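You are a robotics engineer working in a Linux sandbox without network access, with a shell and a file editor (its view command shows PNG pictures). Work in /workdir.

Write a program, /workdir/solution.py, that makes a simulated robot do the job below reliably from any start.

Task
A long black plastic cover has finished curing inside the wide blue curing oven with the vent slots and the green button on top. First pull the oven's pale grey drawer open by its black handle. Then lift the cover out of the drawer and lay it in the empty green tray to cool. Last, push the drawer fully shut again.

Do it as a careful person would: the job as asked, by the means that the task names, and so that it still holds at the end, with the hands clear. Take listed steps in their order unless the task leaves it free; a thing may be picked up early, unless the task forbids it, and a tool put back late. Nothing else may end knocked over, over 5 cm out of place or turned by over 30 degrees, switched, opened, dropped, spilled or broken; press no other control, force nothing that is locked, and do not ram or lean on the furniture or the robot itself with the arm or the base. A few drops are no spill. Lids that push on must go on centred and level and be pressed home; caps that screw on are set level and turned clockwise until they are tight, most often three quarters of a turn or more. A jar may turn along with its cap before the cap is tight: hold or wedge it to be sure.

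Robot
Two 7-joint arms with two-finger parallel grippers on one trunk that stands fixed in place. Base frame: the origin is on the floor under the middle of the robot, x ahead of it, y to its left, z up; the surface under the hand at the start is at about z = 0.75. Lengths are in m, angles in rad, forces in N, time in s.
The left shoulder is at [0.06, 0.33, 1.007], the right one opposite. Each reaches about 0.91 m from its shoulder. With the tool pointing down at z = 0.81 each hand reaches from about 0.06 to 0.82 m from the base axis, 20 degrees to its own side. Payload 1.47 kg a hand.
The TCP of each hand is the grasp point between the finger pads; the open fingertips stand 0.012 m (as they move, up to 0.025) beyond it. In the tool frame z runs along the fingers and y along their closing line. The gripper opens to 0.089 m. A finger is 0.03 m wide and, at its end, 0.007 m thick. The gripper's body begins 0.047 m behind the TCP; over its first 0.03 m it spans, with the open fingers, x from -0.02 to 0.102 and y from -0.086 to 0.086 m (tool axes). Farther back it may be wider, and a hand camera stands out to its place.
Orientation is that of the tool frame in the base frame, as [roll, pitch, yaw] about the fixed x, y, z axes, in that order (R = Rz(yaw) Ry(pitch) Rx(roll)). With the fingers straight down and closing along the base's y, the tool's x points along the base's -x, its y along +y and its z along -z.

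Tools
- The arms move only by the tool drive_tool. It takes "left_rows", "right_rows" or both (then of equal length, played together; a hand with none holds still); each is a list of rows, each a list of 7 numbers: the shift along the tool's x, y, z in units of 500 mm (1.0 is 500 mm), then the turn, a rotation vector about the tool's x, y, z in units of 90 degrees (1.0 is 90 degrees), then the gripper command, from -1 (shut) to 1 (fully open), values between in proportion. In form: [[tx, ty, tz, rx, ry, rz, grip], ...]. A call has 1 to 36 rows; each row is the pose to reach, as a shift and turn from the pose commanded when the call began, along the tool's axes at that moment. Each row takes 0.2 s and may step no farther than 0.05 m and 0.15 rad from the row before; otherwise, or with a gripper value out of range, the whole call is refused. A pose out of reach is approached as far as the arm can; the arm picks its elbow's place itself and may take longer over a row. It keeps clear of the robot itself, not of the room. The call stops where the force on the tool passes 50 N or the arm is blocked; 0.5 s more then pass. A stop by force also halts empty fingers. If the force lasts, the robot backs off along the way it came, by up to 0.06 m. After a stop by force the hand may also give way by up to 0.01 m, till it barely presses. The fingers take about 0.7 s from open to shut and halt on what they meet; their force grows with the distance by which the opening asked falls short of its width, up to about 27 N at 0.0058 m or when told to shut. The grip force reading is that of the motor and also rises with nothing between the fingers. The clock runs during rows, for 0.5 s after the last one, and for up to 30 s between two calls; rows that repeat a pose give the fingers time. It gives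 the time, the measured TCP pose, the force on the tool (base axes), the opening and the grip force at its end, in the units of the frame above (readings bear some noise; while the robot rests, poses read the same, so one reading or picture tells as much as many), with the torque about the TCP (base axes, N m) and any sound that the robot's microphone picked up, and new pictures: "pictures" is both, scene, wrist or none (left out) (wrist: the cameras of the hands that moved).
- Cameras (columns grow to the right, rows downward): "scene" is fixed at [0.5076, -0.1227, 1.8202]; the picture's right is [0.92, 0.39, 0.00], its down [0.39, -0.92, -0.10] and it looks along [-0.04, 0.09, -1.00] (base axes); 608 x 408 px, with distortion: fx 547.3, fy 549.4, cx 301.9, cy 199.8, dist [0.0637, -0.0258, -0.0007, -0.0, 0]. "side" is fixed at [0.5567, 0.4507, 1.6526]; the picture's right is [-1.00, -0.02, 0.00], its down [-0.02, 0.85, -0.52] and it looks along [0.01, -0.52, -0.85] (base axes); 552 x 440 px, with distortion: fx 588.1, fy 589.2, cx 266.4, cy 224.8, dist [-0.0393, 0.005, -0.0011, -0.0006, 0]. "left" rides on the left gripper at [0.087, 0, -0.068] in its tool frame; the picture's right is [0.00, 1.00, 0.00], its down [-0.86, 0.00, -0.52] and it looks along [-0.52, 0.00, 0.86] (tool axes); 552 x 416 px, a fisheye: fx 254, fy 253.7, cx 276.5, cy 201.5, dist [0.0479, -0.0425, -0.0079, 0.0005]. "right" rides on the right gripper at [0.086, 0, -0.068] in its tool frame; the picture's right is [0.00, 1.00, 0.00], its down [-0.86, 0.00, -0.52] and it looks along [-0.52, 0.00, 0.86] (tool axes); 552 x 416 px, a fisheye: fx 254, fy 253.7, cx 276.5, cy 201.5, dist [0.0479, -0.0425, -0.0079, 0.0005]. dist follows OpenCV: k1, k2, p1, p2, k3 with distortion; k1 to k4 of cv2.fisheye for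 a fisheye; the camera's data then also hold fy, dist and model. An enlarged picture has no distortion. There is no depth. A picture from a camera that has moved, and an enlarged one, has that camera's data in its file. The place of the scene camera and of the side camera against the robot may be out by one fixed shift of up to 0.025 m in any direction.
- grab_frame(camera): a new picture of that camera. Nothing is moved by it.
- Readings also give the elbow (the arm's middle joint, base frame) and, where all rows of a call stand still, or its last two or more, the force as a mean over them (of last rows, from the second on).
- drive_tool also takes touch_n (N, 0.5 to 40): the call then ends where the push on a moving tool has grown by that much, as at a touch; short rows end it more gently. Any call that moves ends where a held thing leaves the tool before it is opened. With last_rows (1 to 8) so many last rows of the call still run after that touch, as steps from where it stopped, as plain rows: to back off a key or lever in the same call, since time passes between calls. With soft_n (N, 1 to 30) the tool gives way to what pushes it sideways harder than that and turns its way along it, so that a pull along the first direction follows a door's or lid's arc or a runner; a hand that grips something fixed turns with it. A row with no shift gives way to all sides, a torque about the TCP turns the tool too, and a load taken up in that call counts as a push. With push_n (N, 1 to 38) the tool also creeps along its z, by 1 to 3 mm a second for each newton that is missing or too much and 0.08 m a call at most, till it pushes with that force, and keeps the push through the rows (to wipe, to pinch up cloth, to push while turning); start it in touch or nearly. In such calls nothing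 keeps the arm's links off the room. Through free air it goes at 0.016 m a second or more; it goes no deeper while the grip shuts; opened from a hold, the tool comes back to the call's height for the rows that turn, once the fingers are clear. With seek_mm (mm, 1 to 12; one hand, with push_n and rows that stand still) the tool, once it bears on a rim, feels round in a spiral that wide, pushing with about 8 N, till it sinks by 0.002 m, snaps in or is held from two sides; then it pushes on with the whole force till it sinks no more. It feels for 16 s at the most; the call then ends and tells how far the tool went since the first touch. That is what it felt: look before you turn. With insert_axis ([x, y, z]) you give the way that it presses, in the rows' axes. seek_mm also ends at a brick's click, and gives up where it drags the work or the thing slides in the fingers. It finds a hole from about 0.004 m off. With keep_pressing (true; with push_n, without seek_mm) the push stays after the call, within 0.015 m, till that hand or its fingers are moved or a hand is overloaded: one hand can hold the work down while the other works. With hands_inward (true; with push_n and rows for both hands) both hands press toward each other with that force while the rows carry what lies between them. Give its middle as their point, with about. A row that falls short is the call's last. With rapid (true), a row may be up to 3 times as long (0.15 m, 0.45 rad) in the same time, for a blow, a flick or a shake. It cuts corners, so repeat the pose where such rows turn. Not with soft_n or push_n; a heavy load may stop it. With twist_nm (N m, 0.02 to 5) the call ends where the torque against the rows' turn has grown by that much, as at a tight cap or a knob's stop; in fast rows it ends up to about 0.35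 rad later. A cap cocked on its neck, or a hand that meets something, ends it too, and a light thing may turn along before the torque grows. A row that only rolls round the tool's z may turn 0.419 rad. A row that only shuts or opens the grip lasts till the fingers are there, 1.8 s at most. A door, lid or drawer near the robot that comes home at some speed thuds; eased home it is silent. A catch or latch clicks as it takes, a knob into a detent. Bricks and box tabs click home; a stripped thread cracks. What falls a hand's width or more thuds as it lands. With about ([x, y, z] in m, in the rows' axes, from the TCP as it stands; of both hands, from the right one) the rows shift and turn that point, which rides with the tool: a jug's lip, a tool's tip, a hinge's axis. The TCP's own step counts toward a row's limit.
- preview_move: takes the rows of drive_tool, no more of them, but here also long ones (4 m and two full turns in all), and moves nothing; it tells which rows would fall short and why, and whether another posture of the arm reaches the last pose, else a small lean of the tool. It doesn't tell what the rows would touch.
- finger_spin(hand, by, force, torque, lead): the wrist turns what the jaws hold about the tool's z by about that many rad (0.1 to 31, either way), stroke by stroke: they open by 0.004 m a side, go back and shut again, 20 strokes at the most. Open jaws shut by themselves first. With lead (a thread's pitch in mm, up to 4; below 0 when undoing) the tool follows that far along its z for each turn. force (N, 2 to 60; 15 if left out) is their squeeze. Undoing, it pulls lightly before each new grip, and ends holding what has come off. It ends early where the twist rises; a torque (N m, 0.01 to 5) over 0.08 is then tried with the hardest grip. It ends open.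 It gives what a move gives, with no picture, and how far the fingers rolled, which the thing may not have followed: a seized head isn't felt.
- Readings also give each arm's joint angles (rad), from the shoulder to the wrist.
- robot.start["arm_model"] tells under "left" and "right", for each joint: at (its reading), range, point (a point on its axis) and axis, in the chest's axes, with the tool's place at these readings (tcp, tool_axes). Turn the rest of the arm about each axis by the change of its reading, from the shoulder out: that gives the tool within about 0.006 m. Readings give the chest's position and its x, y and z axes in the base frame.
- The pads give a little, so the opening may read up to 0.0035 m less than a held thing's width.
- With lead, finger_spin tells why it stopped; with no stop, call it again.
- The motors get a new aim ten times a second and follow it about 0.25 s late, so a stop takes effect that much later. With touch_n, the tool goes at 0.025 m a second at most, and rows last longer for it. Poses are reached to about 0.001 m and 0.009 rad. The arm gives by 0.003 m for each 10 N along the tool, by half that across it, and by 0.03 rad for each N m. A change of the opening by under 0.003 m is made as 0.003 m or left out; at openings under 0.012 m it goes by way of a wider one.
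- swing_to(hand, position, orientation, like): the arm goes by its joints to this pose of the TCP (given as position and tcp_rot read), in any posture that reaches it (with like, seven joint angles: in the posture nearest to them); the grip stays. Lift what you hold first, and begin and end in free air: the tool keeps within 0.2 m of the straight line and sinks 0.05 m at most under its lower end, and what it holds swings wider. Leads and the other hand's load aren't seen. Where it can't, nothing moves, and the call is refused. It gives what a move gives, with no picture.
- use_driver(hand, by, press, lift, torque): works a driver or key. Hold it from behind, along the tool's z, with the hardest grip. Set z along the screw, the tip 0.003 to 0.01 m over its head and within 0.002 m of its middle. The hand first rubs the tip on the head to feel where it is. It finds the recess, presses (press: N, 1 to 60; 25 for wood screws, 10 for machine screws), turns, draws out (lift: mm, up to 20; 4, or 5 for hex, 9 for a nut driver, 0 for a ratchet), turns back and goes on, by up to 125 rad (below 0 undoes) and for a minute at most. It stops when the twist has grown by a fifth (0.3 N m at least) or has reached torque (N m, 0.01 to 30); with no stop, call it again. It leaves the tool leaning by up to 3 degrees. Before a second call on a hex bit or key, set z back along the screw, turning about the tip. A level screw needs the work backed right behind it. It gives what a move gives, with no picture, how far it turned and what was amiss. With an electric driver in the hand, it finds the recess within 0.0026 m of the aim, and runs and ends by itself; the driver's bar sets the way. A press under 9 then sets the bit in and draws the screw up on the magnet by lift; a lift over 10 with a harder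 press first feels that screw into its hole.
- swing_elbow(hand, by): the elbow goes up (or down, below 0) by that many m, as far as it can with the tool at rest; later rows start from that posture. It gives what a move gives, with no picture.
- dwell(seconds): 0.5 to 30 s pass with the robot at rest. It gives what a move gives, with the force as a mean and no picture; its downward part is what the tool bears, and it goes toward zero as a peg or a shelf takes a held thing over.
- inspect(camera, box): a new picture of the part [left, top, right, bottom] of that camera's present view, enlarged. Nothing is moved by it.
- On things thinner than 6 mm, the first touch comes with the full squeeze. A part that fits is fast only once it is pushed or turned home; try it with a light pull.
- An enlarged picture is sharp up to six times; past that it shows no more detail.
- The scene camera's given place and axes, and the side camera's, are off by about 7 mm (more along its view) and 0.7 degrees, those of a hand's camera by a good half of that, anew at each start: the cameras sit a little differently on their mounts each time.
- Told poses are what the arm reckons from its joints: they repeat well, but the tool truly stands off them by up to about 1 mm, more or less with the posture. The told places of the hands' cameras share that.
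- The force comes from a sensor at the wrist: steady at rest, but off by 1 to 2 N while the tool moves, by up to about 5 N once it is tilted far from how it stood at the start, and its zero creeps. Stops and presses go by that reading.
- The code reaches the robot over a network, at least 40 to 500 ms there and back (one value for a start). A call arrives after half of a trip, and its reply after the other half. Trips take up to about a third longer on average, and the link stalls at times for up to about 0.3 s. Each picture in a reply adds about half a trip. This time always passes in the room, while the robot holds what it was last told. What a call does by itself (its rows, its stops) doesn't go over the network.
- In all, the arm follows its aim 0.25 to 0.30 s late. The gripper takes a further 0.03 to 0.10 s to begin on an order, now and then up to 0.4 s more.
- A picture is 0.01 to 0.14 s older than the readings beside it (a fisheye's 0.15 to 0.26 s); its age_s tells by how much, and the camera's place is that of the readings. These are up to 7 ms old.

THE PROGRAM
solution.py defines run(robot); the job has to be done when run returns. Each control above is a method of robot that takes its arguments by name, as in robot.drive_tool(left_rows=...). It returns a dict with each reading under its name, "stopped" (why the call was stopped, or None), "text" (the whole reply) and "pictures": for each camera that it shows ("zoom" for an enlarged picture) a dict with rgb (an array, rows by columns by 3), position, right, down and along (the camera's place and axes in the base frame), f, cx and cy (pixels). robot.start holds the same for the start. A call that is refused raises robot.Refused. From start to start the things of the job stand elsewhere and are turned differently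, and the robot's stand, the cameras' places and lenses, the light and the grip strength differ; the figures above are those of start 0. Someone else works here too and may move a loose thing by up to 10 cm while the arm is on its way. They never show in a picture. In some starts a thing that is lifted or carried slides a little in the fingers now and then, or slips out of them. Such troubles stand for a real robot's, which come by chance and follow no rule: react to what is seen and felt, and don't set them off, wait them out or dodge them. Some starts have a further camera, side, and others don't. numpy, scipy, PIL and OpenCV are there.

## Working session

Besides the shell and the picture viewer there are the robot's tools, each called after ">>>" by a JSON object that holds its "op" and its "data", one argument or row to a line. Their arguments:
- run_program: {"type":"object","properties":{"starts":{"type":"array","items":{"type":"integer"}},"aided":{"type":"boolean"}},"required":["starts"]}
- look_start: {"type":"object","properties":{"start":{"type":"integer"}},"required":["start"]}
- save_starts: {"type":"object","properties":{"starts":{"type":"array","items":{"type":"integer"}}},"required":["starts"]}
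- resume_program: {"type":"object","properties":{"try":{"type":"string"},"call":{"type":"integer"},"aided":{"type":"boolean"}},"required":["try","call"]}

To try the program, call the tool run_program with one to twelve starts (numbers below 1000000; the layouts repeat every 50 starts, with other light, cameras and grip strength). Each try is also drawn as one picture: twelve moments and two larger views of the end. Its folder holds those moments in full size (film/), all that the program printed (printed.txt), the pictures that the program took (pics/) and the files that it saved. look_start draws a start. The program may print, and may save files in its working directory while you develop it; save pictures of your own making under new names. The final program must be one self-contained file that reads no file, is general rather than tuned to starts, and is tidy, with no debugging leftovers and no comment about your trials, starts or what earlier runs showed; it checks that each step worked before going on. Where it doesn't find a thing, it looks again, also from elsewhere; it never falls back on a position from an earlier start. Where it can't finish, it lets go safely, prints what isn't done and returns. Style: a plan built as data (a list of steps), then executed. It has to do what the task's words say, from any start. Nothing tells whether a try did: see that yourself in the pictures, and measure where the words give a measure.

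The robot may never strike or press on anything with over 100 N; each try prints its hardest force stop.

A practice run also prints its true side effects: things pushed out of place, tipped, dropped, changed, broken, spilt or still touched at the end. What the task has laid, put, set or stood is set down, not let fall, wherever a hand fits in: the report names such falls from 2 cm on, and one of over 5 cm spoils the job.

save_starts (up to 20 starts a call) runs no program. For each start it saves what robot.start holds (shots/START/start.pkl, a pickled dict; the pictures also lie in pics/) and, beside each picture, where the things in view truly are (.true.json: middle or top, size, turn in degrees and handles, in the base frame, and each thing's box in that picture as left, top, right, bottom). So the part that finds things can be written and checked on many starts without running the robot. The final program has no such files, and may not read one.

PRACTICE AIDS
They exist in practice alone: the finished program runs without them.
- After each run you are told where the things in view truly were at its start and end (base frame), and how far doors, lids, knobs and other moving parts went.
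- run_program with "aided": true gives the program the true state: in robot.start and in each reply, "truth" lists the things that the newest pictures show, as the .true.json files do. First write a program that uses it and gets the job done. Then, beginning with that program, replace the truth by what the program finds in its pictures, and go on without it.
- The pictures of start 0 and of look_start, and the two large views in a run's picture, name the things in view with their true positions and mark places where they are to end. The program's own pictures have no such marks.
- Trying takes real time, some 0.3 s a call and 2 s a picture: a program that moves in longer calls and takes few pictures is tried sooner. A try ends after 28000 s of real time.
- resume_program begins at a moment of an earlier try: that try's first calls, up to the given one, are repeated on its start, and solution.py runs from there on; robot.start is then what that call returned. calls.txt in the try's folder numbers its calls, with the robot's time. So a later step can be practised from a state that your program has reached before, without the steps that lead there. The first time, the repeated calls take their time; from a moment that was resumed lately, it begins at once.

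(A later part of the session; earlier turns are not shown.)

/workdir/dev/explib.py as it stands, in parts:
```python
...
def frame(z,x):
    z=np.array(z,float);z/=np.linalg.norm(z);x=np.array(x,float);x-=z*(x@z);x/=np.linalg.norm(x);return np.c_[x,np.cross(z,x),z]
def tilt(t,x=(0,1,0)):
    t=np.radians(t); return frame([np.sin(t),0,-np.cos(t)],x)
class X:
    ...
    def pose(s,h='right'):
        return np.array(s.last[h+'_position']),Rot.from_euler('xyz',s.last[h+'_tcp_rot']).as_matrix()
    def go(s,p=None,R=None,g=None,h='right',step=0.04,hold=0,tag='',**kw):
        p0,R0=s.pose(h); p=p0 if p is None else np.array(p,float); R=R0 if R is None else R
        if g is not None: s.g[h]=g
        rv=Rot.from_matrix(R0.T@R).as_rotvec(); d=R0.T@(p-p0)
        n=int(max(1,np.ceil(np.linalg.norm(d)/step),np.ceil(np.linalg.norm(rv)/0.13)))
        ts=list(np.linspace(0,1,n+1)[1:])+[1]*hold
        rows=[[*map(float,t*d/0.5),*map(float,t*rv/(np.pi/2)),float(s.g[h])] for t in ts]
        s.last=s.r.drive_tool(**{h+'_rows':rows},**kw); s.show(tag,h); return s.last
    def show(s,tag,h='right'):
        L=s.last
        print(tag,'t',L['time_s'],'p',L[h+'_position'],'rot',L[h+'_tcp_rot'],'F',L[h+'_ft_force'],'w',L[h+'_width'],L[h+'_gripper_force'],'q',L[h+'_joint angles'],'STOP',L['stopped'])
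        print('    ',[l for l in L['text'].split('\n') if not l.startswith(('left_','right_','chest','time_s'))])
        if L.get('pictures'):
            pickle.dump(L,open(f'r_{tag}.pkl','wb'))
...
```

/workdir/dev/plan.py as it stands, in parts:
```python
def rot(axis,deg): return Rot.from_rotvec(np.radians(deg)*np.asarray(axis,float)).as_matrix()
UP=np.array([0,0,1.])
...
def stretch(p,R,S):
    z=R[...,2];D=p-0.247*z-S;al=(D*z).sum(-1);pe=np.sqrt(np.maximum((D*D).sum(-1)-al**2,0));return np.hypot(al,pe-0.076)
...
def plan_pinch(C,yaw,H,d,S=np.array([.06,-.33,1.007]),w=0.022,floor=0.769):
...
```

```bash
cd /workdir; cat dev/explib.py dev/plan.py > solution.py; cat >> solution.py <<'E'
def run(robot):
    x=X(robot); np.set_printoptions(precision=4,suppress=True)
    K={}
    def know():
        for t in x.last.get('truth',[]):
            if 'centre' in t: K[t['name']]=t
    know()
    H=np.array(K['curing box drawer']['handles'][0]); S=np.array([.06,-.33,1.007])
    x.go([0.40,0.45,1.05],frame([0.1,-0.5,-1],(-1,0,0)),h='left',tag='left',pictures='wrist'); know()
    x.go([0.58,-0.07,1.02],tilt(15,(-1,0,0)),tag='survey',hold=1,pictures='wrist'); know()
    x.go([H[0]-0.09,H[1],0.92],tilt(25,(-1,0,0)),tag='front',hold=1,pictures='wrist')
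    for t in (35,40,45,50):
        R=tilt(t)
        if stretch(H-0.009*R[:,2],R,S)<0.635: break
    print('tilt',t)
    x.go(H-0.10*R[:,2],R,g=0.028/0.0887*2-1,tag='pre',hold=1,pictures='wrist')
    x.go(H-0.04*R[:,2],R,tag='near')
    x.go(H-0.010*R[:,2],R,tag='at',touch_n=8)
    x.go(g=-1,tag='shut',hold=3,soft_n=4)
    p,_=x.pose()
    x.go(p-[0.19,0,0],R,tag='pull',step=0.006,touch_n=14)
    print('pulled',p-x.pose()[0]); d=(p-x.pose()[0])[0]
    x.go(g=0.026/0.0887*2-1,tag='open',hold=1)
    p,_=x.pose()
    x.go(p-0.07*R[:,2],R,tag='back')
    x.go([H[0]-0.10,H[1]-0.08,0.96],frame([0.15,0.35,-1],(0,1,0)),g=1,tag='look',hold=1,pictures='wrist'); know()
    c=K['black yoke cover']; d=K['curing box drawer']['now']
    b=plan_pinch(np.array(c['centre']),np.radians(c['yaw']),H,d); print('plan',d,c,np.array(b[:6]+b[8:]))
    _,side,a,bb,s,st,p,R,cl=b
    x.go(p+[0,0,0.10]-0.02*R[:,2],R,g=0.022/0.0887*2-1,tag='over',hold=1,pictures='wrist'); know(); print(K['black yoke cover'])
    x.go(p+[0,0,0.03],R,tag='over2',step=0.02)
    x.go(p,R,tag='down',touch_n=5,step=0.005)
    x.go(g=-1,tag='pinch',hold=2,pictures='wrist'); know(); print(K['black yoke cover'])
    x.go(p+[0,0,0.02],R,tag='lift1',step=0.005,pictures='wrist'); know(); print(K['black yoke cover'])
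    x.go(p+[0,0,0.11],R,tag='lift2',step=0.01,pictures='wrist'); know(); print(K['black yoke cover'])
    T=np.array(K['green pass tray']['centre'])
    e=np.array([0,1.,0]);n=np.array([1.,0,0]); R2=rot(n,a)@np.c_[e,n,-UP]
    q=np.array([T[0],T[1],0])+side*.034*n+s*e+(R2@(R.T@(p-(np.array([*c['centre'][:2],.769])+s*np.array([np.cos(np.radians(c['yaw'])),np.sin(np.radians(c['yaw'])),0])*np.sign(np.sin(np.radians(c['yaw'])))))))*[0,1,0]
    q[2]=p[2]-0.015
    x.go([q[0],q[1],p[2]+0.11],R2,tag='carry',step=0.025,hold=1,pictures='wrist'); know(); print(K['black yoke cover'])
    L=robot.grab_frame(camera='left'); pickle.dump(L,open('r_carryleft.pkl','wb'))
    x.go(q+[0,0,0.035],R2,tag='low',step=0.02)
    x.go(q-[0,0,0.015],R2,tag='set',step=0.004,touch_n=5,pictures='wrist'); know(); print(q,K['black yoke cover'])
    x.go(g=0.022/0.0887*2-1,tag='rel',hold=1)
    x.go(q+[0,0,0.15],R2,tag='up',step=0.02)
    x.go(g=1,tag='placed',hold=1,pictures='wrist'); know(); print(K['black yoke cover'])
    R=tilt(t); H2=H-[d,0,0]
    x.go(H2-0.10*R[:,2],R,g=0.028/0.0887*2-1,tag='pre2',hold=1,pictures='wrist')
    x.go(H2-0.04*R[:,2],R,tag='near2')
    x.go(H2-0.010*R[:,2],R,tag='at2',touch_n=8)
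    x.go(g=-1,tag='shut2',hold=3,soft_n=4)
    p,_=x.pose()
    x.go(p+[d+0.015,0,0],R,tag='push',step=0.006,touch_n=12)
    x.go(g=0.026/0.0887*2-1,tag='open2',hold=1)
    p,_=x.pose()
    x.go(p-0.10*R[:,2],R,tag='back2',pictures='wrist')
    x.go([0.55,-0.2,1.02],tilt(15,(-1,0,0)),g=1,tag='end',hold=1,pictures='wrist')
E
sed -i "s/if not l.startswith(('left_','right_','chest','time_s'))\])/if not l.startswith(('left_','right_','chest','time_s','right joints','left joints','stopped'))] or '',end='')/" solution.py dev/explib.py
```

```text
(no output)
```

>>> {"op": "run_program", "data": {
  "starts": [0,21,26],
  "aided": true
}}

```text
start 0: the program ran to its end; ended at 75 s after 32 calls; force stops 0; side effects: none; picture: runs/005_start0/film.png
truly, at the start (base frame, m): curing box drawer middle [0.888, -0.12, 0.784], slid to 0.0 (shut 0.0, open 0.17); black yoke cover middle [0.932, -0.152, 0.78], turned 68.0 degrees; green pass tray top [0.37, 0.0, 0.754], turned 0.0 degrees; lamp head middle [0.59, -0.325, 0.778], turned -100.0 degrees; lamp head middle [0.58, -0.25, 0.778], turned -82.0 degrees; driver board middle [0.402, -0.29, 0.762], turned -88.0 degrees; sponge middle [0.555, -0.145, 0.765]; green pass tray middle [0.37, 0.0, 0.765], turned 0.0 degrees; board brush middle [0.56, -0.02, 0.767], turned -90.0 degrees; alcohol pad middle [0.626, -0.05, 0.757], turned -90.0 degrees; curing box start button middle [0.89, -0.24, 0.88], slid to -0.0 (shut 0.0, open 0.004); white-dot hub bearing middle [0.69, 0.215, 0.775], slid to 0.0 (shut 0.0, open 0.007); white-dot spindle hub middle [0.69, 0.215, 0.761], turned -90.0 degrees
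truly, at the end (base frame, m): curing box drawer middle [0.888, -0.12, 0.784], slid to 0.0 (shut 0.0, open 0.17); black yoke cover middle [0.371, 0.0, 0.765], turned 90.0 degrees; green pass tray top [0.37, 0.0, 0.754], turned 0.0 degrees; lamp head middle [0.58, -0.25, 0.778], turned -82.0 degrees; sponge middle [0.555, -0.145, 0.765]; lamp head middle [0.59, -0.325, 0.778], turned -100.0 degrees; board brush middle [0.56, -0.02, 0.767], turned -90.0 degrees; alcohol pad middle [0.626, -0.05, 0.757], turned -90.0 degrees; driver board middle [0.402, -0.29, 0.762], turned -88.0 degrees; lamp head middle [0.575, 0.445, 0.778], turned -84.0 degrees; lamp head middle [0.57, 0.515, 0.778], turned -84.0 degrees; motor pinion middle [0.568, 0.625, 0.782], turned to -0.0 degrees (shut 0.0, open 360.0); curing box start button middle [0.89, -0.24, 0.88], slid to -0.0 (shut 0.0, open 0.004); stepper motor middle [0.578, 0.622, 0.765], turned -104.0 degrees; green pass tray middle [0.37, 0.0, 0.765], turned 0.0 degrees; lamp head middle [0.665, 0.435, 0.778], turned -87.0 degrees
truly, parts that move: curing box drawer slides from 0 (shut) to 170 (open) mm: 0 at the start, 0 to 170 on the way, 0 at the end; curing box start button slides from 0 (shut) to 4 (open) mm: -0 at the start, -0 to -0 on the way, -0 at the end; white-dot hub bearing slides from 0 (shut) to 7 (open) mm: 0 at the start, 0 to 0 on the way, 0 at the end; motor pinion turns from 0 (shut) to 360 (open) degrees: -0 at the start, -0 to -0 on the way, -0 at the end
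in row 11 (right hand): the force on the tool changed by as much as was asked; the commanded pose now lies on the row's line, as far along as the tool got
     [ 0.404  -0.0195  0.7889] {'name': 'black yoke cover', 'centre': [0.371, 0.0, 0.765], 'size': [0.2, 0.07, 0.022], 'yaw': 90.0, 'tilt': 0, 'foot_top_z': [0.754, 0.776]}
rel t 49.6 p [0.4045, -0.019, 0.7894] rot [-3.14, -0.527, 1.569] F [-0.1, -0.3, 1.2] w 0.022 0.0 q [-0.559, 0.531, 1.115, 2.525, 0.026, 0.122, -1.155] STOP None
     up t 52.1 p [0.4038, -0.0196, 0.9389] rot [3.138, -0.519, 1.571] F [0.0, 0.0, 0.7] w 0.022 0.1 q [-1.309, 0.447, 1.943, 2.443, 0.005, 0.555, -0.972] STOP None
     placed t 53.7 p [0.4037, -0.0193, 0.9389] rot [3.138, -0.519, 1.571] F [-0.4, 0.3, 0.4] w 0.0887 0.1 q [-1.309, 0.447, 1.941, 2.443, 0.007, 0.555, -0.972] STOP None
     {'name': 'black yoke cover', 'centre': [0.371, 0.0, 0.765], 'size': [0.2, 0.07, 0.022], 'yaw': 90.0, 'tilt': 0, 'foot_top_z': [0.754, 0.776]}
pre2 t 56.0 p [0.5751, -0.1203, 0.8824] rot [2.534, -0.005, 1.572] F [-0.3, 0.2, 0.3] w 0.0285 0.0 q [-1.604, -0.387, 2.068, 2.349, 0.29, 0.075, -1.265] STOP None
     near2 t 57.1 p [0.6106, -0.1195, 0.8352] rot [2.531, 0.003, 1.571] F [-0.3, -0.2, 0.4] w 0.0285 0.1 q [-1.983, -0.513, 2.428, 2.229, 0.344, -0.014, -1.316] STOP None
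     at2 t 58.9 p [0.6265, -0.1199, 0.8107] rot [2.531, 0.001, 1.573] F [-0.3, 0.1, 0.1] w 0.0285 0.0 q [-2.122, -0.583, 2.555, 2.168, 0.347, -0.056, -1.33] STOP None
     shut2 t 60.5 p [0.6277, -0.1201, 0.8111] rot [2.527, 0.003, 1.576] F [0.6, 0.0, 3.5] w 0.0115 26.7 q [-2.128, -0.583, 2.559, 2.166, 0.344, -0.058, -1.333] STOP None
     push t 68.5 p [0.7984, -0.1206, 0.8109] rot [2.536, -0.002, 1.579] F [-3.7, 2.3, 3.9] w 0.0115 27.1 q [-2.525, -0.963, 2.724, 1.389, 0.314, 0.279, -1.389] STOP stopped in row 31 (right hand): the force on the tool changed by as much as was asked; the commanded pose now lies on the row's line, as far along as the tool got
     ['heard: click']open2 t 69.8 p [0.7985, -0.1215, 0.8098] rot [2.534, -0.002, 1.56] F [-0.1, -0.1, -0.1] w 0.0265 0.1 q [-2.513, -0.97, 2.707, 1.388, 0.316, 0.283, -1.367] STOP None
     back2 t 71.1 p [0.741, -0.1226, 0.8906] rot [2.529, -0.004, 1.571] F [-0.6, 0.0, -0.2] w 0.0265 0.1 q [-2.342, -0.665, 2.594, 1.705, 0.281, 0.283, -1.367] STOP None
     end t 74.5 p [0.5501, -0.1998, 1.0215] rot [-3.142, 0.264, -3.138] F [-0.2, -0.1, 0.1] w 0.0887 0.1 q [-2.262, 0.106, 2.571, 2.059, -0.169, 0.925, -2.754] STOP None

start 21: the program ran to its end; ended at 75 s after 32 calls; force stops 0; side effects: alcohol dish was pushed out of place; yoke was dropped, not set down; picture: runs/005_start21/film.png
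truly, at the start (base frame, m): curing box drawer middle [0.838, -0.02, 0.784], slid to 0.0 (shut 0.0, open 0.17); black yoke cover middle [0.927, -0.062, 0.78], turned -98.0 degrees; green pass tray top [0.405, 0.15, 0.754], turned 0.0 degrees; driver board middle [0.437, -0.14, 0.762], turned -88.0 degrees; lamp head middle [0.625, -0.175, 0.778], turned -100.0 degrees; lamp head middle [0.615, -0.1, 0.778], turned -82.0 degrees; green pass tray middle [0.405, 0.15, 0.765], turned 0.0 degrees; sponge middle [0.59, 0.005, 0.765]; board brush middle [0.595, 0.13, 0.767], turned -90.0 degrees; white-dot hub bearing middle [0.64, 0.315, 0.775], slid to 0.0 (shut 0.0, open 0.007); white-dot spindle hub middle [0.64, 0.315, 0.761], turned -90.0 degrees; white spacer middle [0.678, 0.262, 0.768], turned -90.0 degrees; alcohol pad middle [0.661, 0.1, 0.757], turned -90.0 degrees; curing box start button middle [0.84, -0.14, 0.88], slid to -0.0 (shut 0.0, open 0.004); yellow-dot hub bearing middle [0.645, 0.375, 0.775], slid to 0.0 (shut 0.0, open 0.007); yellow-dot spindle hub middle [0.645, 0.375, 0.761], turned -90.0 degrees
truly, at the end (base frame, m): curing box drawer middle [0.838, -0.02, 0.784], slid to 0.0 (shut 0.0, open 0.17); black yoke cover middle [0.515, 0.042, 0.792], turned -87.0 degrees; green pass tray top [0.405, 0.15, 0.754], turned 0.0 degrees; lamp head middle [0.608, -0.175, 0.778], turned -90.0 degrees; lamp head middle [0.6, -0.1, 0.778], turned -66.0 degrees; driver board middle [0.433, -0.142, 0.762], turned -88.0 degrees; lamp head middle [0.525, 0.545, 0.778], turned -84.0 degrees; sponge middle [0.562, -0.011, 0.765]; curing box start button middle [0.84, -0.14, 0.88], slid to -0.0 (shut 0.0, open 0.004); lamp head middle [0.52, 0.615,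 0.778], turned -84.0 degrees; lamp head middle [0.615, 0.535, 0.778], turned -87.0 degrees; red-dot hub bearing middle [0.64, 0.435, 0.775], slid to 0.0 (shut 0.0, open 0.007); yellow-dot hub bearing middle [0.645, 0.375, 0.775], slid to 0.0 (shut 0.0, open 0.007); red-dot spindle hub middle [0.64, 0.435, 0.761], turned -90.0 degrees; lamp head middle [0.61, 0.61, 0.778], turned -101.0 degrees; yellow-dot spindle hub middle [0.645, 0.375, 0.761], turned -90.0 degrees
truly, parts that move: curing box drawer slides from 0 (shut) to 170 (open) mm: 0 at the start, 0 to 151.3 on the way, 0 at the end; white-dot hub bearing slides from 0 (shut) to 7 (open) mm: 0 at the start, 0 to 0 on the way, 0 at the end; curing box start button slides from 0 (shut) to 4 (open) mm: -0 at the start, -0 to -0 on the way, -0 at the end; yellow-dot hub bearing slides from 0 (shut) to 7 (open) mm: 0 at the start, 0 to 0 on the way, 0 at the end; red-dot hub bearing slides from 0 (shut) to 7 (open) mm: 0 at the start, 0 to 0 on the way, 0 at the end
.805] STOP stopped in row 13 (right hand): the force on the tool changed by as much as was asked; the commanded pose now lies on the row's line, as far along as the tool got
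     [0.371  0.1172 0.7884] {'name': 'black yoke cover', 'centre': [0.515, 0.042, 0.792], 'size': [0.2, 0.07, 0.022], 'yaw': -87.0, 'tilt': 3, 'foot_top_z': [0.776, 0.808]}
rel t 49.7 p [0.3708, 0.1177, 0.7808] rot [3.138, 0.08, 1.569] F [1.3, 0.9, 2.1] w 0.0217 0.0 q [1.443, 0.613, -0.52, 1.845, 0.33, 0.845, -0.805] STOP None
     up t 52.0 p [0.3717, 0.1175, 0.9372] rot [-3.14, 0.093, 1.573] F [0.3, -0.3, -0.4] w 0.022 0.1 q [1.492, 0.393, -0.606, 1.679, 0.176, 1.215, -0.724] STOP None
     placed t 53.8 p [0.3716, 0.1179, 0.9375] rot [-3.14, 0.093, 1.573] F [0.3, -0.1, -0.1] w 0.0887 0.1 q [1.492, 0.394, -0.604, 1.677, 0.176, 1.216, -0.724] STOP None
     {'name': 'black yoke cover', 'centre': [0.515, 0.042, 0.792], 'size': [0.2, 0.07, 0.022], 'yaw': -87.0, 'tilt': 3, 'foot_top_z': [0.776, 0.808]}
pre2 t 56.2 p [0.5461, -0.0197, 0.8833] rot [2.536, -0.002, 1.571] F [0.6, 0.0, 0.0] w 0.0276 0.1 q [1.525, 0.382, -0.937, 2.218, -0.325, 0.218, -0.569] STOP None
     near2 t 57.5 p [0.5803, -0.0194, 0.8341] rot [2.536, -0.002, 1.57] F [0.4, 0.2, 0.3] w 0.0276 0.1 q [1.281, 0.545, -0.733, 2.126, -0.232, 0.115, -0.634] STOP None
     at2 t 59.4 p [0.5977, -0.0205, 0.8107] rot [2.527, 0.001, 1.571] F [0.4, 0.0, 0.3] w 0.0276 0.1 q [1.197, 0.628, -0.674, 2.072, -0.216, 0.068, -0.639] STOP None
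     shut2 t 61.3 p [0.5976, -0.0208, 0.8105] rot [2.529, 0.004, 1.574] F [0.6, -0.3, 0.0] w 0.0116 28.1 q [1.197, 0.628, -0.672, 2.073, -0.218, 0.068, -0.642] STOP None
     push t 68.7 p [0.7488, -0.0211, 0.8105] rot [2.533, 0.005, 1.576] F [-0.9, 0.2, 0.9] w 0.0116 28.0 q [0.709, 0.908, -0.342, 1.436, -0.154, 0.304, -0.876] STOP stopped in row 28 (right hand): the force on the tool changed by as much as was asked; the commanded pose now lies on the row's line, as far along as the tool got
     ['heard: click']open2 t 70.0 p [0.7492, -0.0207, 0.8105] rot [2.529, -0.003, 1.567] F [0.4, 0.0, 0.0] w 0.0264 0.1 q [0.71, 0.909, -0.344, 1.438, -0.15, 0.297, -0.866] STOP None
     back2 t 71.5 p [0.6914, -0.0209, 0.8922] rot [2.524, 0.0, 1.571] F [0.4, -0.1, -0.3] w 0.0264 0.1 q [0.857, 0.609, -0.429, 1.709, -0.229, 0.34, -0.81] STOP None
     end t 75.2 p [0.5504, -0.2006, 1.0209] rot [3.14, 0.26, -3.138] F [0.3, 0.2, -0.4] w 0.0887 0.0 q [0.38, -0.087, -0.093, 2.058, -0.099, 0.922, -2.808] STOP None

start 26: the program ran to its end; ended at 87 s after 32 calls; force stops 0; side effects: alcohol dish was pushed out of place; picture: runs/005_start26/film.png
truly, at the start (base frame, m): curing box drawer middle [0.888, -0.07, 0.784], slid to 0.0 (shut 0.0, open 0.17); black yoke cover middle [0.94, -0.124, 0.78], turned 123.0 degrees; green pass tray top [0.451, 0.1, 0.754], turned 0.0 degrees; board brush middle [0.641, 0.08, 0.767], turned -90.0 degrees; white-dot hub bearing middle [0.69, 0.265, 0.775], slid to 0.0 (shut 0.0, open 0.007); green pass tray middle [0.451, 0.1, 0.765], turned 0.0 degrees; white-dot spindle hub middle [0.69, 0.265, 0.761], turned -90.0 degrees; white spacer middle [0.728, 0.212, 0.768], turned -90.0 degrees; yellow-dot hub bearing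 middle [0.695, 0.325, 0.775], slid to 0.0 (shut 0.0, open 0.007); alcohol pad middle [0.707, 0.05, 0.757], turned -90.0 degrees; white spacer middle [0.749, 0.249, 0.768], turned -90.0 degrees; yellow-dot spindle hub middle [0.695, 0.325, 0.761], turned -90.0 degrees; white spacer middle [0.737, 0.291, 0.768], turned -90.0 degrees; lid middle [0.815, 0.165, 0.791], turned -90.0 degrees; sponge middle [0.636, -0.045, 0.765]; press ram middle [0.85, 0.28, 0.915], slid to 0.0 (shut 0.0, open 0.05)
truly, at the end (base frame, m): curing box drawer middle [0.888, -0.07, 0.784], slid to 0.0 (shut 0.0, open 0.17); black yoke cover middle [0.449, 0.102, 0.765], turned 90.0 degrees; green pass tray top [0.451, 0.1, 0.754], turned 0.0 degrees; lamp head middle [0.643, -0.226, 0.778], turned -90.0 degrees; lamp head middle [0.637, -0.151, 0.778], turned -58.0 degrees; driver board middle [0.469, -0.197, 0.762], turned -88.0 degrees; sponge middle [0.608, -0.053, 0.765]; lamp head middle [0.575, 0.495, 0.778], turned -84.0 degrees; lamp head middle [0.57, 0.565, 0.778], turned -84.0 degrees; curing box start button middle [0.89, -0.19, 0.88], slid to -0.0 (shut 0.0, open 0.004); alcohol pad middle [0.641, 0.051, 0.757], turned -90.0 degrees; board brush middle [0.597, 0.08, 0.767], turned -90.0 degrees; lamp head middle [0.665, 0.485, 0.778], turned -87.0 degrees; motor pinion middle [0.568, 0.675, 0.782], turned to -0.0 degrees (shut 0.0, open 360.0); lamp head middle [0.66, 0.56, 0.778], turned -101.0 degrees; stepper motor middle [0.578, 0.672, 0.765], turned -104.0 degrees
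truly, parts that move: curing box drawer slides from 0 (shut) to 170 (open) mm: 0 at the start, 0 to 166.7 on the way, 0 at the end; white-dot hub bearing slides from 0 (shut) to 7 (open) mm: 0 at the start, 0 to 0 on the way, 0 at the end; yellow-dot hub bearing slides from 0 (shut) to 7 (open) mm: 0 at the start, 0 to 0 on the way, 0 at the end; press ram slides from 0 (shut) to 50 (open) mm: 0 at the start, 0 to 0 on the way, 0 at the end; motor pinion turns from 0 (shut) to 360 (open) degrees: -0 at the start, -0 to -0 on the way, -0 at the end; red-dot hub bearing slides from 0 (shut) to 7 (open) mm: 0 at the start, 0 to 0 on the way, 0 at the end; curing box start button slides from 0 (shut) to 4 (open) mm: -0 at the start, -0 to -0 on the way, -0 at the end
4, 1.911, 0.356, 0.805, -0.955] STOP stopped in row 7 (right hand): the force on the tool changed by as much as was asked; the commanded pose now lies on the row's line, as far along as the tool got
     [0.417  0.08   0.7861] {'name': 'black yoke cover', 'centre': [0.45, 0.101, 0.776], 'size': [0.2, 0.07, 0.022], 'yaw': 90.0, 'tilt': 5, 'foot_top_z': [0.756, 0.796]}
rel t 56.3 p [0.4175, 0.0801, 0.806] rot [-3.14, 0.0, 1.569] F [0.0, 0.0, 0.5] w 0.022 0.0 q [1.333, 0.518, -0.525, 1.913, 0.354, 0.803, -0.955] STOP None
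     up t 58.6 p [0.4167, 0.0801, 0.9356] rot [-3.14, 0.0, 1.569] F [-0.3, 0.1, 0.2] w 0.022 0.0 q [1.356, 0.314, -0.567, 1.785, 0.188, 1.096, -0.845] STOP None
     placed t 60.2 p [0.4171, 0.0796, 0.9357] rot [-3.14, 0.0, 1.578] F [-0.1, 0.6, 0.1] w 0.0888 0.0 q [1.354, 0.314, -0.565, 1.785, 0.188, 1.098, -0.853] STOP None
     {'name': 'black yoke cover', 'centre': [0.449, 0.102, 0.765], 'size': [0.2, 0.07, 0.022], 'yaw': 90.0, 'tilt': 0, 'foot_top_z': [0.754, 0.776]}
pre2 t 62.9 p [0.6097, -0.0707, 0.884] rot [2.529, 0.002, 1.567] F [-0.4, 0.1, 0.2] w 0.0276 0.1 q [1.26, 0.438, -0.808, 2.142, -0.093, 0.161, -0.895] STOP None
     near2 t 64.3 p [0.6452, -0.069, 0.8364] rot [2.531, -0.005, 1.574] F [-0.1, 0.8, 3.0] w 0.0276 0.1 q [1.019, 0.59, -0.597, 2.023, -0.023, 0.084, -0.958] STOP None
     at2 t 66.4 p [0.6613, -0.0695, 0.8106] rot [2.527, 0.0, 1.567] F [-0.2, 1.7, 3.6] w 0.03 0.1 q [0.956, 0.679, -0.548, 1.958, -0.01, 0.054, -0.955] STOP None
     shut2 t 72.9 p [0.6614, -0.0698, 0.8098] rot [2.534, -0.002, 1.569] F [-0.3, 1.2, 2.8] w 0.0268 19.8 q [0.944, 0.677, -0.538, 1.953, -0.01, 0.061, -0.962] STOP None
     push t 79.7 p [0.7971, -0.0708, 0.8099] rot [2.527, 0.0, 1.569] F [-1.4, 0.3, 2.6] w 0.0268 19.3 q [0.595, 0.993, -0.33, 1.295, 0.0, 0.323, -1.08] STOP stopped in row 26 (right hand): the force on the tool changed by as much as was asked; the commanded pose now lies on the row's line, as far along as the tool got
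     ['heard: click']open2 t 81.5 p [0.797, -0.0708, 0.8101] rot [2.524, 0.0, 1.569] F [-2.1, 0.4, 2.8] w 0.0284 0.0 q [0.595, 0.993, -0.332, 1.297, 0.0, 0.318, -1.079] STOP None
     back2 t 83.1 p [0.7398, -0.0704, 0.8905] rot [2.532, 0.002, 1.569] F [-0.3, 0.2, 0.3] w 0.026 0.0 q [0.724, 0.681, -0.4, 1.606, -0.061, 0.342, -1.04] STOP None
     end t 87.0 p [0.5515, -0.2003, 1.0213] rot [3.138, 0.258, -3.14] F [-0.4, 0.3, -0.2] w 0.0888 0.0 q [0.349, -0.084, -0.065, 2.054, -0.093, 0.923, -2.813] STOP None
```

```bash
cd /workdir; for s in 0 21 26; do echo == $s; sed -e 's/ q \[[^]]*\]//; s/the commanded pose now.*//; s/^ *//; s/.name.: .black yoke cover., //; s/.size.: \[[^]]*\], //; s/ rot \[[^]]*\]//; s/the force on the tool changed by as much as was asked/touch/' runs/005_start$s/printed.txt | sed -n '8,31p' | cut -c1-260; done
```

```text
== 0
shut t 15.7 p [0.7976, -0.1206, 0.8101] F [-0.2, 0.1, 0.8] w 0.0115 26.9 STOP None
pull t 23.7 p [0.6276, -0.1207, 0.8102] F [0.4, -1.6, -0.2] w 0.0115 27.0 STOP stopped in row 31 (right hand): touch; 
pulled [ 0.17    0.0001 -0.0001]
open t 24.9 p [0.6273, -0.1199, 0.8103] F [-0.1, 0.1, 0.2] w 0.0265 0.0 STOP None
back t 25.9 p [0.5865, -0.1206, 0.8662] F [-0.3, -0.4, -0.5] w 0.0265 0.1 STOP None
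look t 27.7 p [0.7031, -0.1997, 0.9618] F [0.1, -0.1, 0.6] w 0.0887 0.0 STOP None
plan 0.17 {'centre': [0.762, -0.152, 0.78], 'yaw': 68.0, 'tilt': 0, 'foot_top_z': [0.769, 0.791]} [ 1.1897  1.     30.      2.5    -0.02    0.5979  0.0147]
over t 29.8 p [0.781, -0.1921, 0.9206] F [-0.3, 0.2, 0.8] w 0.0225 0.1 STOP None
{'centre': [0.762, -0.152, 0.78], 'yaw': 68.0, 'tilt': 0, 'foot_top_z': [0.769, 0.791]}
over2 t 31.4 p [0.7859, -0.1828, 0.8339] F [-0.3, -0.4, 1.0] w 0.0225 0.0 STOP None
down t 33.5 p [0.7852, -0.1821, 0.8041] F [-0.2, 0.2, 0.8] w 0.0225 0.0 STOP None
pinch t 35.1 p [0.785, -0.1819, 0.8048] F [0.4, 0.6, 2.8] w 0.0032 24.3 STOP None
{'centre': [0.762, -0.152, 0.78], 'yaw': 68.0, 'tilt': 1, 'foot_top_z': [0.769, 0.792]}
lift1 t 36.5 p [0.7853, -0.1823, 0.8228] F [0.0, 0.4, -0.5] w 0.0027 23.8 STOP None
{'centre': [0.762, -0.153, 0.797], 'yaw': 68.0, 'tilt': 3, 'foot_top_z': [0.785, 0.81]}
lift2 t 39.2 p [0.7854, -0.1816, 0.9141] F [-0.2, 0.1, -0.4] w 0.0027 23.9 STOP None
{'centre': [0.762, -0.152, 0.889], 'yaw': 68.0, 'tilt': 3, 'foot_top_z': [0.875, 0.902]}
carry t 43.5 p [0.4045, -0.0196, 0.9126] F [0.2, 0.2, 0.3] w 0.0027 24.4 STOP None
{'centre': [0.371, -0.001, 0.888], 'yaw': 90.0, 'tilt': 0, 'foot_top_z': [0.876, 0.899]}
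low t 45.5 p [0.4037, -0.0196, 0.8239] F [-0.4, 0.2, 0.0] w 0.0027 24.2 STOP None
set t 48.3 p [0.4045, -0.0189, 0.7894] F [0.1, 0.1, 1.4] w 0.0027 23.8 STOP stopped in row 11 (right hand): touch; 
[ 0.404  -0.0195  0.7889] {'centre': [0.371, 0.0, 0.765], 'yaw': 90.0, 'tilt': 0, 'foot_top_z': [0.754, 0.776]}
rel t 49.6 p [0.4045, -0.019, 0.7894] F [-0.1, -0.3, 1.2] w 0.022 0.0 STOP None
up t 52.1 p [0.4038, -0.0196, 0.9389] F [0.0, 0.0, 0.7] w 0.022 0.1 STOP None
== 21
shut t 14.9 p [0.7477, -0.02, 0.8109] F [2.9, -0.2, 1.8] w 0.0116 27.9 STOP None
pull t 22.1 p [0.5986, -0.0197, 0.8102] F [2.2, 0.4, -0.1] w 0.0116 27.8 STOP stopped in row 27 (right hand): touch; 
pulled [ 0.1491 -0.0003  0.0007]
open t 23.5 p [0.5989, -0.0195, 0.8107] F [1.2, -0.1, 0.7] w 0.026 0.0 STOP None
back t 24.6 p [0.5579, -0.0198, 0.8669] F [0.2, -0.1, -0.2] w 0.0264 0.1 STOP None
look t 26.6 p [0.6545, -0.0992, 0.9605] F [0.2, -0.2, 0.0] w 0.0887 0.0 STOP None
plan 0.1496 {'centre': [0.777, -0.062, 0.78], 'yaw': -98.0, 'tilt': 0, 'foot_top_z': [0.769, 0.791]} [ 2.0246 -1.     -5.     12.5    -0.02    0.6058  0.0134]
over t 28.6 p [0.7303, -0.0867, 0.9226] F [0.3, -0.1, 0.4] w 0.0217 0.1 STOP None
{'centre': [0.777, -0.062, 0.78], 'yaw': -98.0, 'tilt': 0, 'foot_top_z': [0.769, 0.791]}
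over2 t 30.5 p [0.7349, -0.0887, 0.834] F [0.4, 0.3, 0.4] w 0.0217 0.0 STOP None
down t 32.6 p [0.7341, -0.0895, 0.8027] F [0.1, 0.2, 0.2] w 0.0217 0.1 STOP None
pinch t 34.2 p [0.7342, -0.0891, 0.8031] F [0.1, 0.1, 0.2] w 0.0029 25.5 STOP None
{'centre': [0.775, -0.062, 0.787], 'yaw': -98.0, 'tilt': 13, 'foot_top_z': [0.769, 0.806]}
lift1 t 36.0 p [0.7341, -0.0897, 0.8239] F [0.1, 0.2, -0.7] w 0.0029 24.7 STOP None
{'centre': [0.776, -0.063, 0.808], 'yaw': -98.0, 'tilt': 13, 'foot_top_z': [0.789, 0.827]}
lift2 t 38.7 p [0.7345, -0.0899, 0.9165] F [-2.2, -0.7, -0.4] w 0.0061 26.9 STOP None
{'centre': [0.763, -0.072, 0.856], 'yaw': -90.0, 'tilt': 35, 'foot_top_z': [0.79, 0.921]}
carry t 42.0 p [0.4836, 0.055, 0.911] F [0.4, -0.3, -0.1] w 0.0 23.0 STOP stopped in row 12 (right hand): the held thing left the tool; the commanded pose is now the measured one
{'centre': [0.515, 0.042, 0.792], 'yaw': -87.0, 'tilt': 3, 'foot_top_z': [0.776, 0.808]}
low t 44.8 p [0.3713, 0.117, 0.8238] F [0.5, 0.2, -0.1] w 0.0 22.7 STOP None
set t 48.2 p [0.3709, 0.1181, 0.7799] F [0.2, -0.1, 0.2] w 0.0 22.6 STOP stopped in row 13 (right hand): touch; 
[0.371  0.1172 0.7884] {'centre': [0.515, 0.042, 0.792], 'yaw': -87.0, 'tilt': 3, 'foot_top_z': [0.776, 0.808]}
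rel t 49.7 p [0.3708, 0.1177, 0.7808] F [1.3, 0.9, 2.1] w 0.0217 0.0 STOP None
up t 52.0 p [0.3717, 0.1175, 0.9372] F [0.3, -0.3, -0.4] w 0.022 0.1 STOP None
== 26
shut t 18.3 p [0.7973, -0.0703, 0.8105] F [2.6, 0.1, 1.1] w 0.0116 27.0 STOP None
pull t 25.8 p [0.6439, -0.07, 0.8103] F [0.5, -0.7, 1.9] w 0.0116 26.9 STOP stopped in row 28 (right hand): touch; 
pulled [ 0.1534 -0.0003  0.0002]
open t 27.3 p [0.6443, -0.07, 0.8097] F [1.1, -0.1, 1.1] w 0.0264 0.1 STOP None
back t 28.7 p [0.6049, -0.0701, 0.867] F [0.2, -0.4, 0.2] w 0.0264 0.0 STOP None
look t 30.8 p [0.703, -0.1494, 0.9596] F [-0.2, 0.0, -0.6] w 0.0888 0.0 STOP None
plan 0.1354 {'centre': [0.805, -0.124, 0.78], 'yaw': 123.0, 'tilt': 0, 'foot_top_z': [0.769, 0.791]} [ 3.6175 -1.      0.      7.5    -0.02    0.64    0.008 ]
over t 33.9 p [0.7771, -0.1607, 0.9251] F [0.0, 0.2, 0.2] w 0.0216 0.1 STOP None
['right hand out of reach, approached as far as the arm can: row 5 (row 5: the arm is stretched; short by 0.007 m and 0.052 rad)']{'centre': [0.805, -0.124, 0.78], 'yaw': 123.0, 'tilt': 0, 'foot_top_z': [0.769, 0.791]}
over2 t 36.7 p [0.7858, -0.1611, 0.8298] F [0.0, 0.0, 0.1] w 0.0216 0.1 STOP None
down t 38.7 p [0.785, -0.1596, 0.8018] F [-0.2, 0.2, 0.3] w 0.0216 0.1 STOP None
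pinch t 40.4 p [0.7853, -0.1602, 0.8014] F [-0.1, 0.4, 0.5] w 0.0028 24.2 STOP None
{'centre': [0.806, -0.124, 0.784], 'yaw': 123.0, 'tilt': 7, 'foot_top_z': [0.769, 0.8]}
lift1 t 42.2 p [0.7855, -0.1606, 0.8209] F [-0.5, 0.4, -0.9] w 0.0028 24.3 STOP None
{'centre': [0.806, -0.125, 0.804], 'yaw': 123.0, 'tilt': 7, 'foot_top_z': [0.788, 0.819]}
lift2 t 45.2 p [0.7817, -0.1614, 0.9018] F [-2.9, -0.3, -1.8] w 0.0056 25.2 STOP None
['right hand out of reach, approached as far as the arm can: row 10 (row 10: the arm is stretched; short by 0.009 m and 0.0 rad)']{'centre': [0.795, -0.119, 0.874], 'yaw': 122.0, 'tilt': 44, 'foot_top_z': [0.792, 0.956]}
carry t 50.1 p [0.4185, 0.0813, 0.909] F [-0.2, 0.3, -0.7] w 0.0032 23.9 STOP None
{'centre': [0.452, 0.102, 0.881], 'yaw': 90.0, 'tilt': 16, 'foot_top_z': [0.842, 0.92]}
low t 52.6 p [0.4167, 0.0801, 0.8217] F [-0.3, 0.1, -0.2] w 0.0028 23.6 STOP None
set t 54.7 p [0.4173, 0.0808, 0.8059] F [-0.2, 0.1, -0.7] w 0.0028 24.2 STOP stopped in row 7 (right hand): touch; 
[0.417  0.08   0.7861] {'centre': [0.45, 0.101, 0.776], 'yaw': 90.0, 'tilt': 5, 'foot_top_z': [0.756, 0.796]}
rel t 56.3 p [0.4175, 0.0801, 0.806] F [0.0, 0.0, 0.5] w 0.022 0.0 STOP None
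up t 58.6 p [0.4167, 0.0801, 0.9356] F [-0.3, 0.1, 0.2] w 0.022 0.0 STOP None
```

View /workdir/runs/005_start21/film.png

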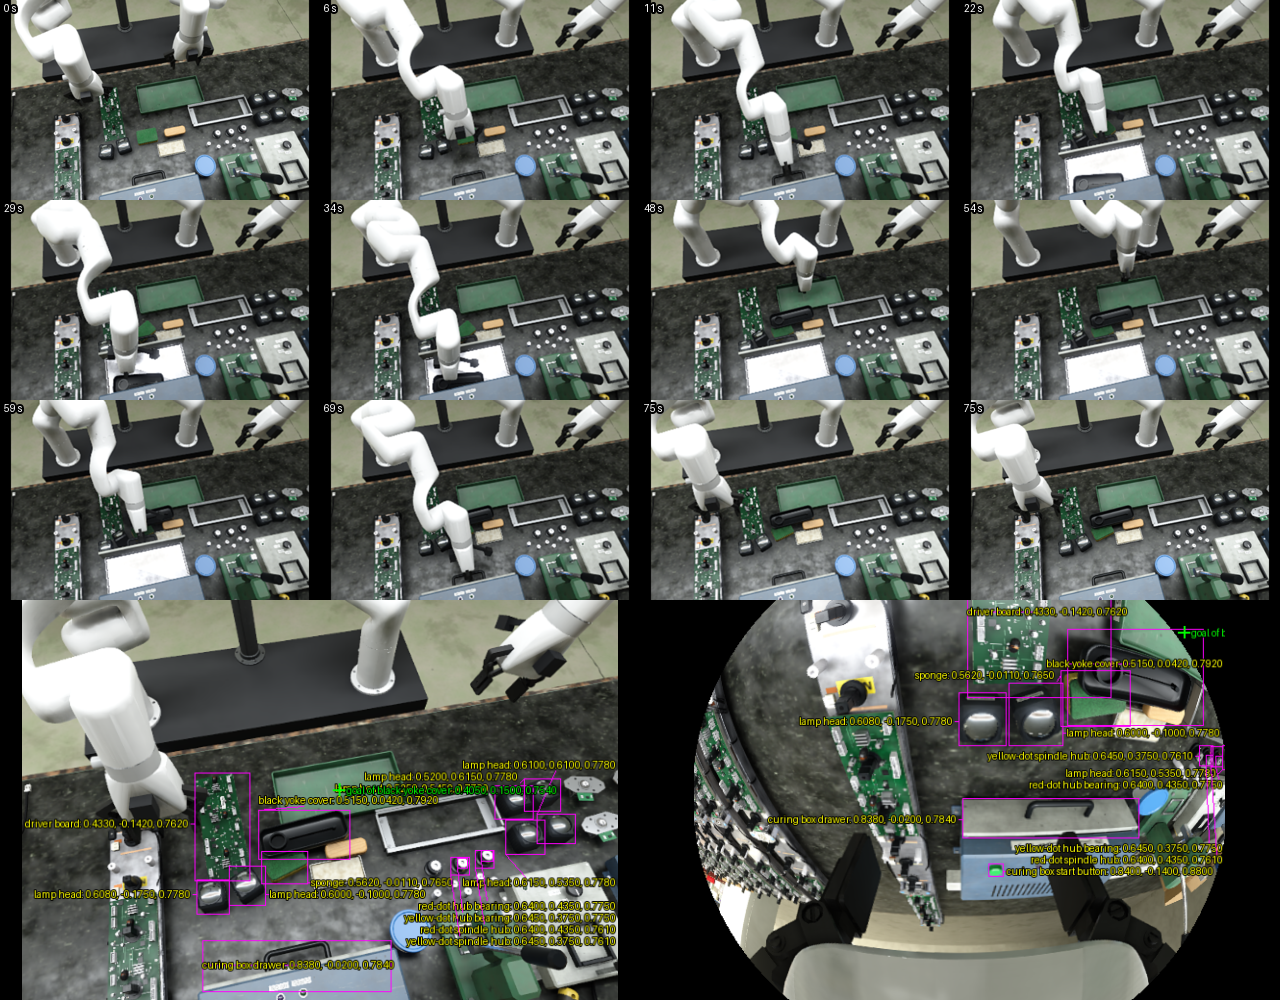

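```bash
cd /workdir; python3 - <<'E'
s=open('solution.py').read()
s=s.replace("def run(robot):\n","LOG=open('log.txt','w')\nimport builtins\ndef print(*a,**k): builtins.print(*a,**k,file=LOG,flush=True)\ndef run(robot):\n")
s=s.replace("""    x.go(p+[0,0,0.11],R,tag='lift2',step=0.01,pictures='wrist')""","""    ya=np.radians(c['yaw']); ext=0.082*abs(np.cos(ya))+0.017*abs(np.sin(ya))+0.018
    sh=min(0,H[0]+0.047-0.012-c['centre'][0]-ext); sh=max(sh,H[0]+0.045-d+0.008-c['centre'][0]+ext); print('shift',sh)
    x.go(p+[sh,0,0.025],R,tag='lift1b',step=0.005)
    x.go(p+[sh-0.01,0,0.11],R,tag='lift2',step=0.01,pictures='wrist')""")
s=s.replace("x.go(p+[0,0,0.10]-0.02*R[:,2],R,g","x.go(p+[-0.015,0,0.10]-0.02*R[:,2],R,g")
open('solution.py','w').write(s)
E
cp solution.py dev/aided1.py
```

```text
(no output)
```

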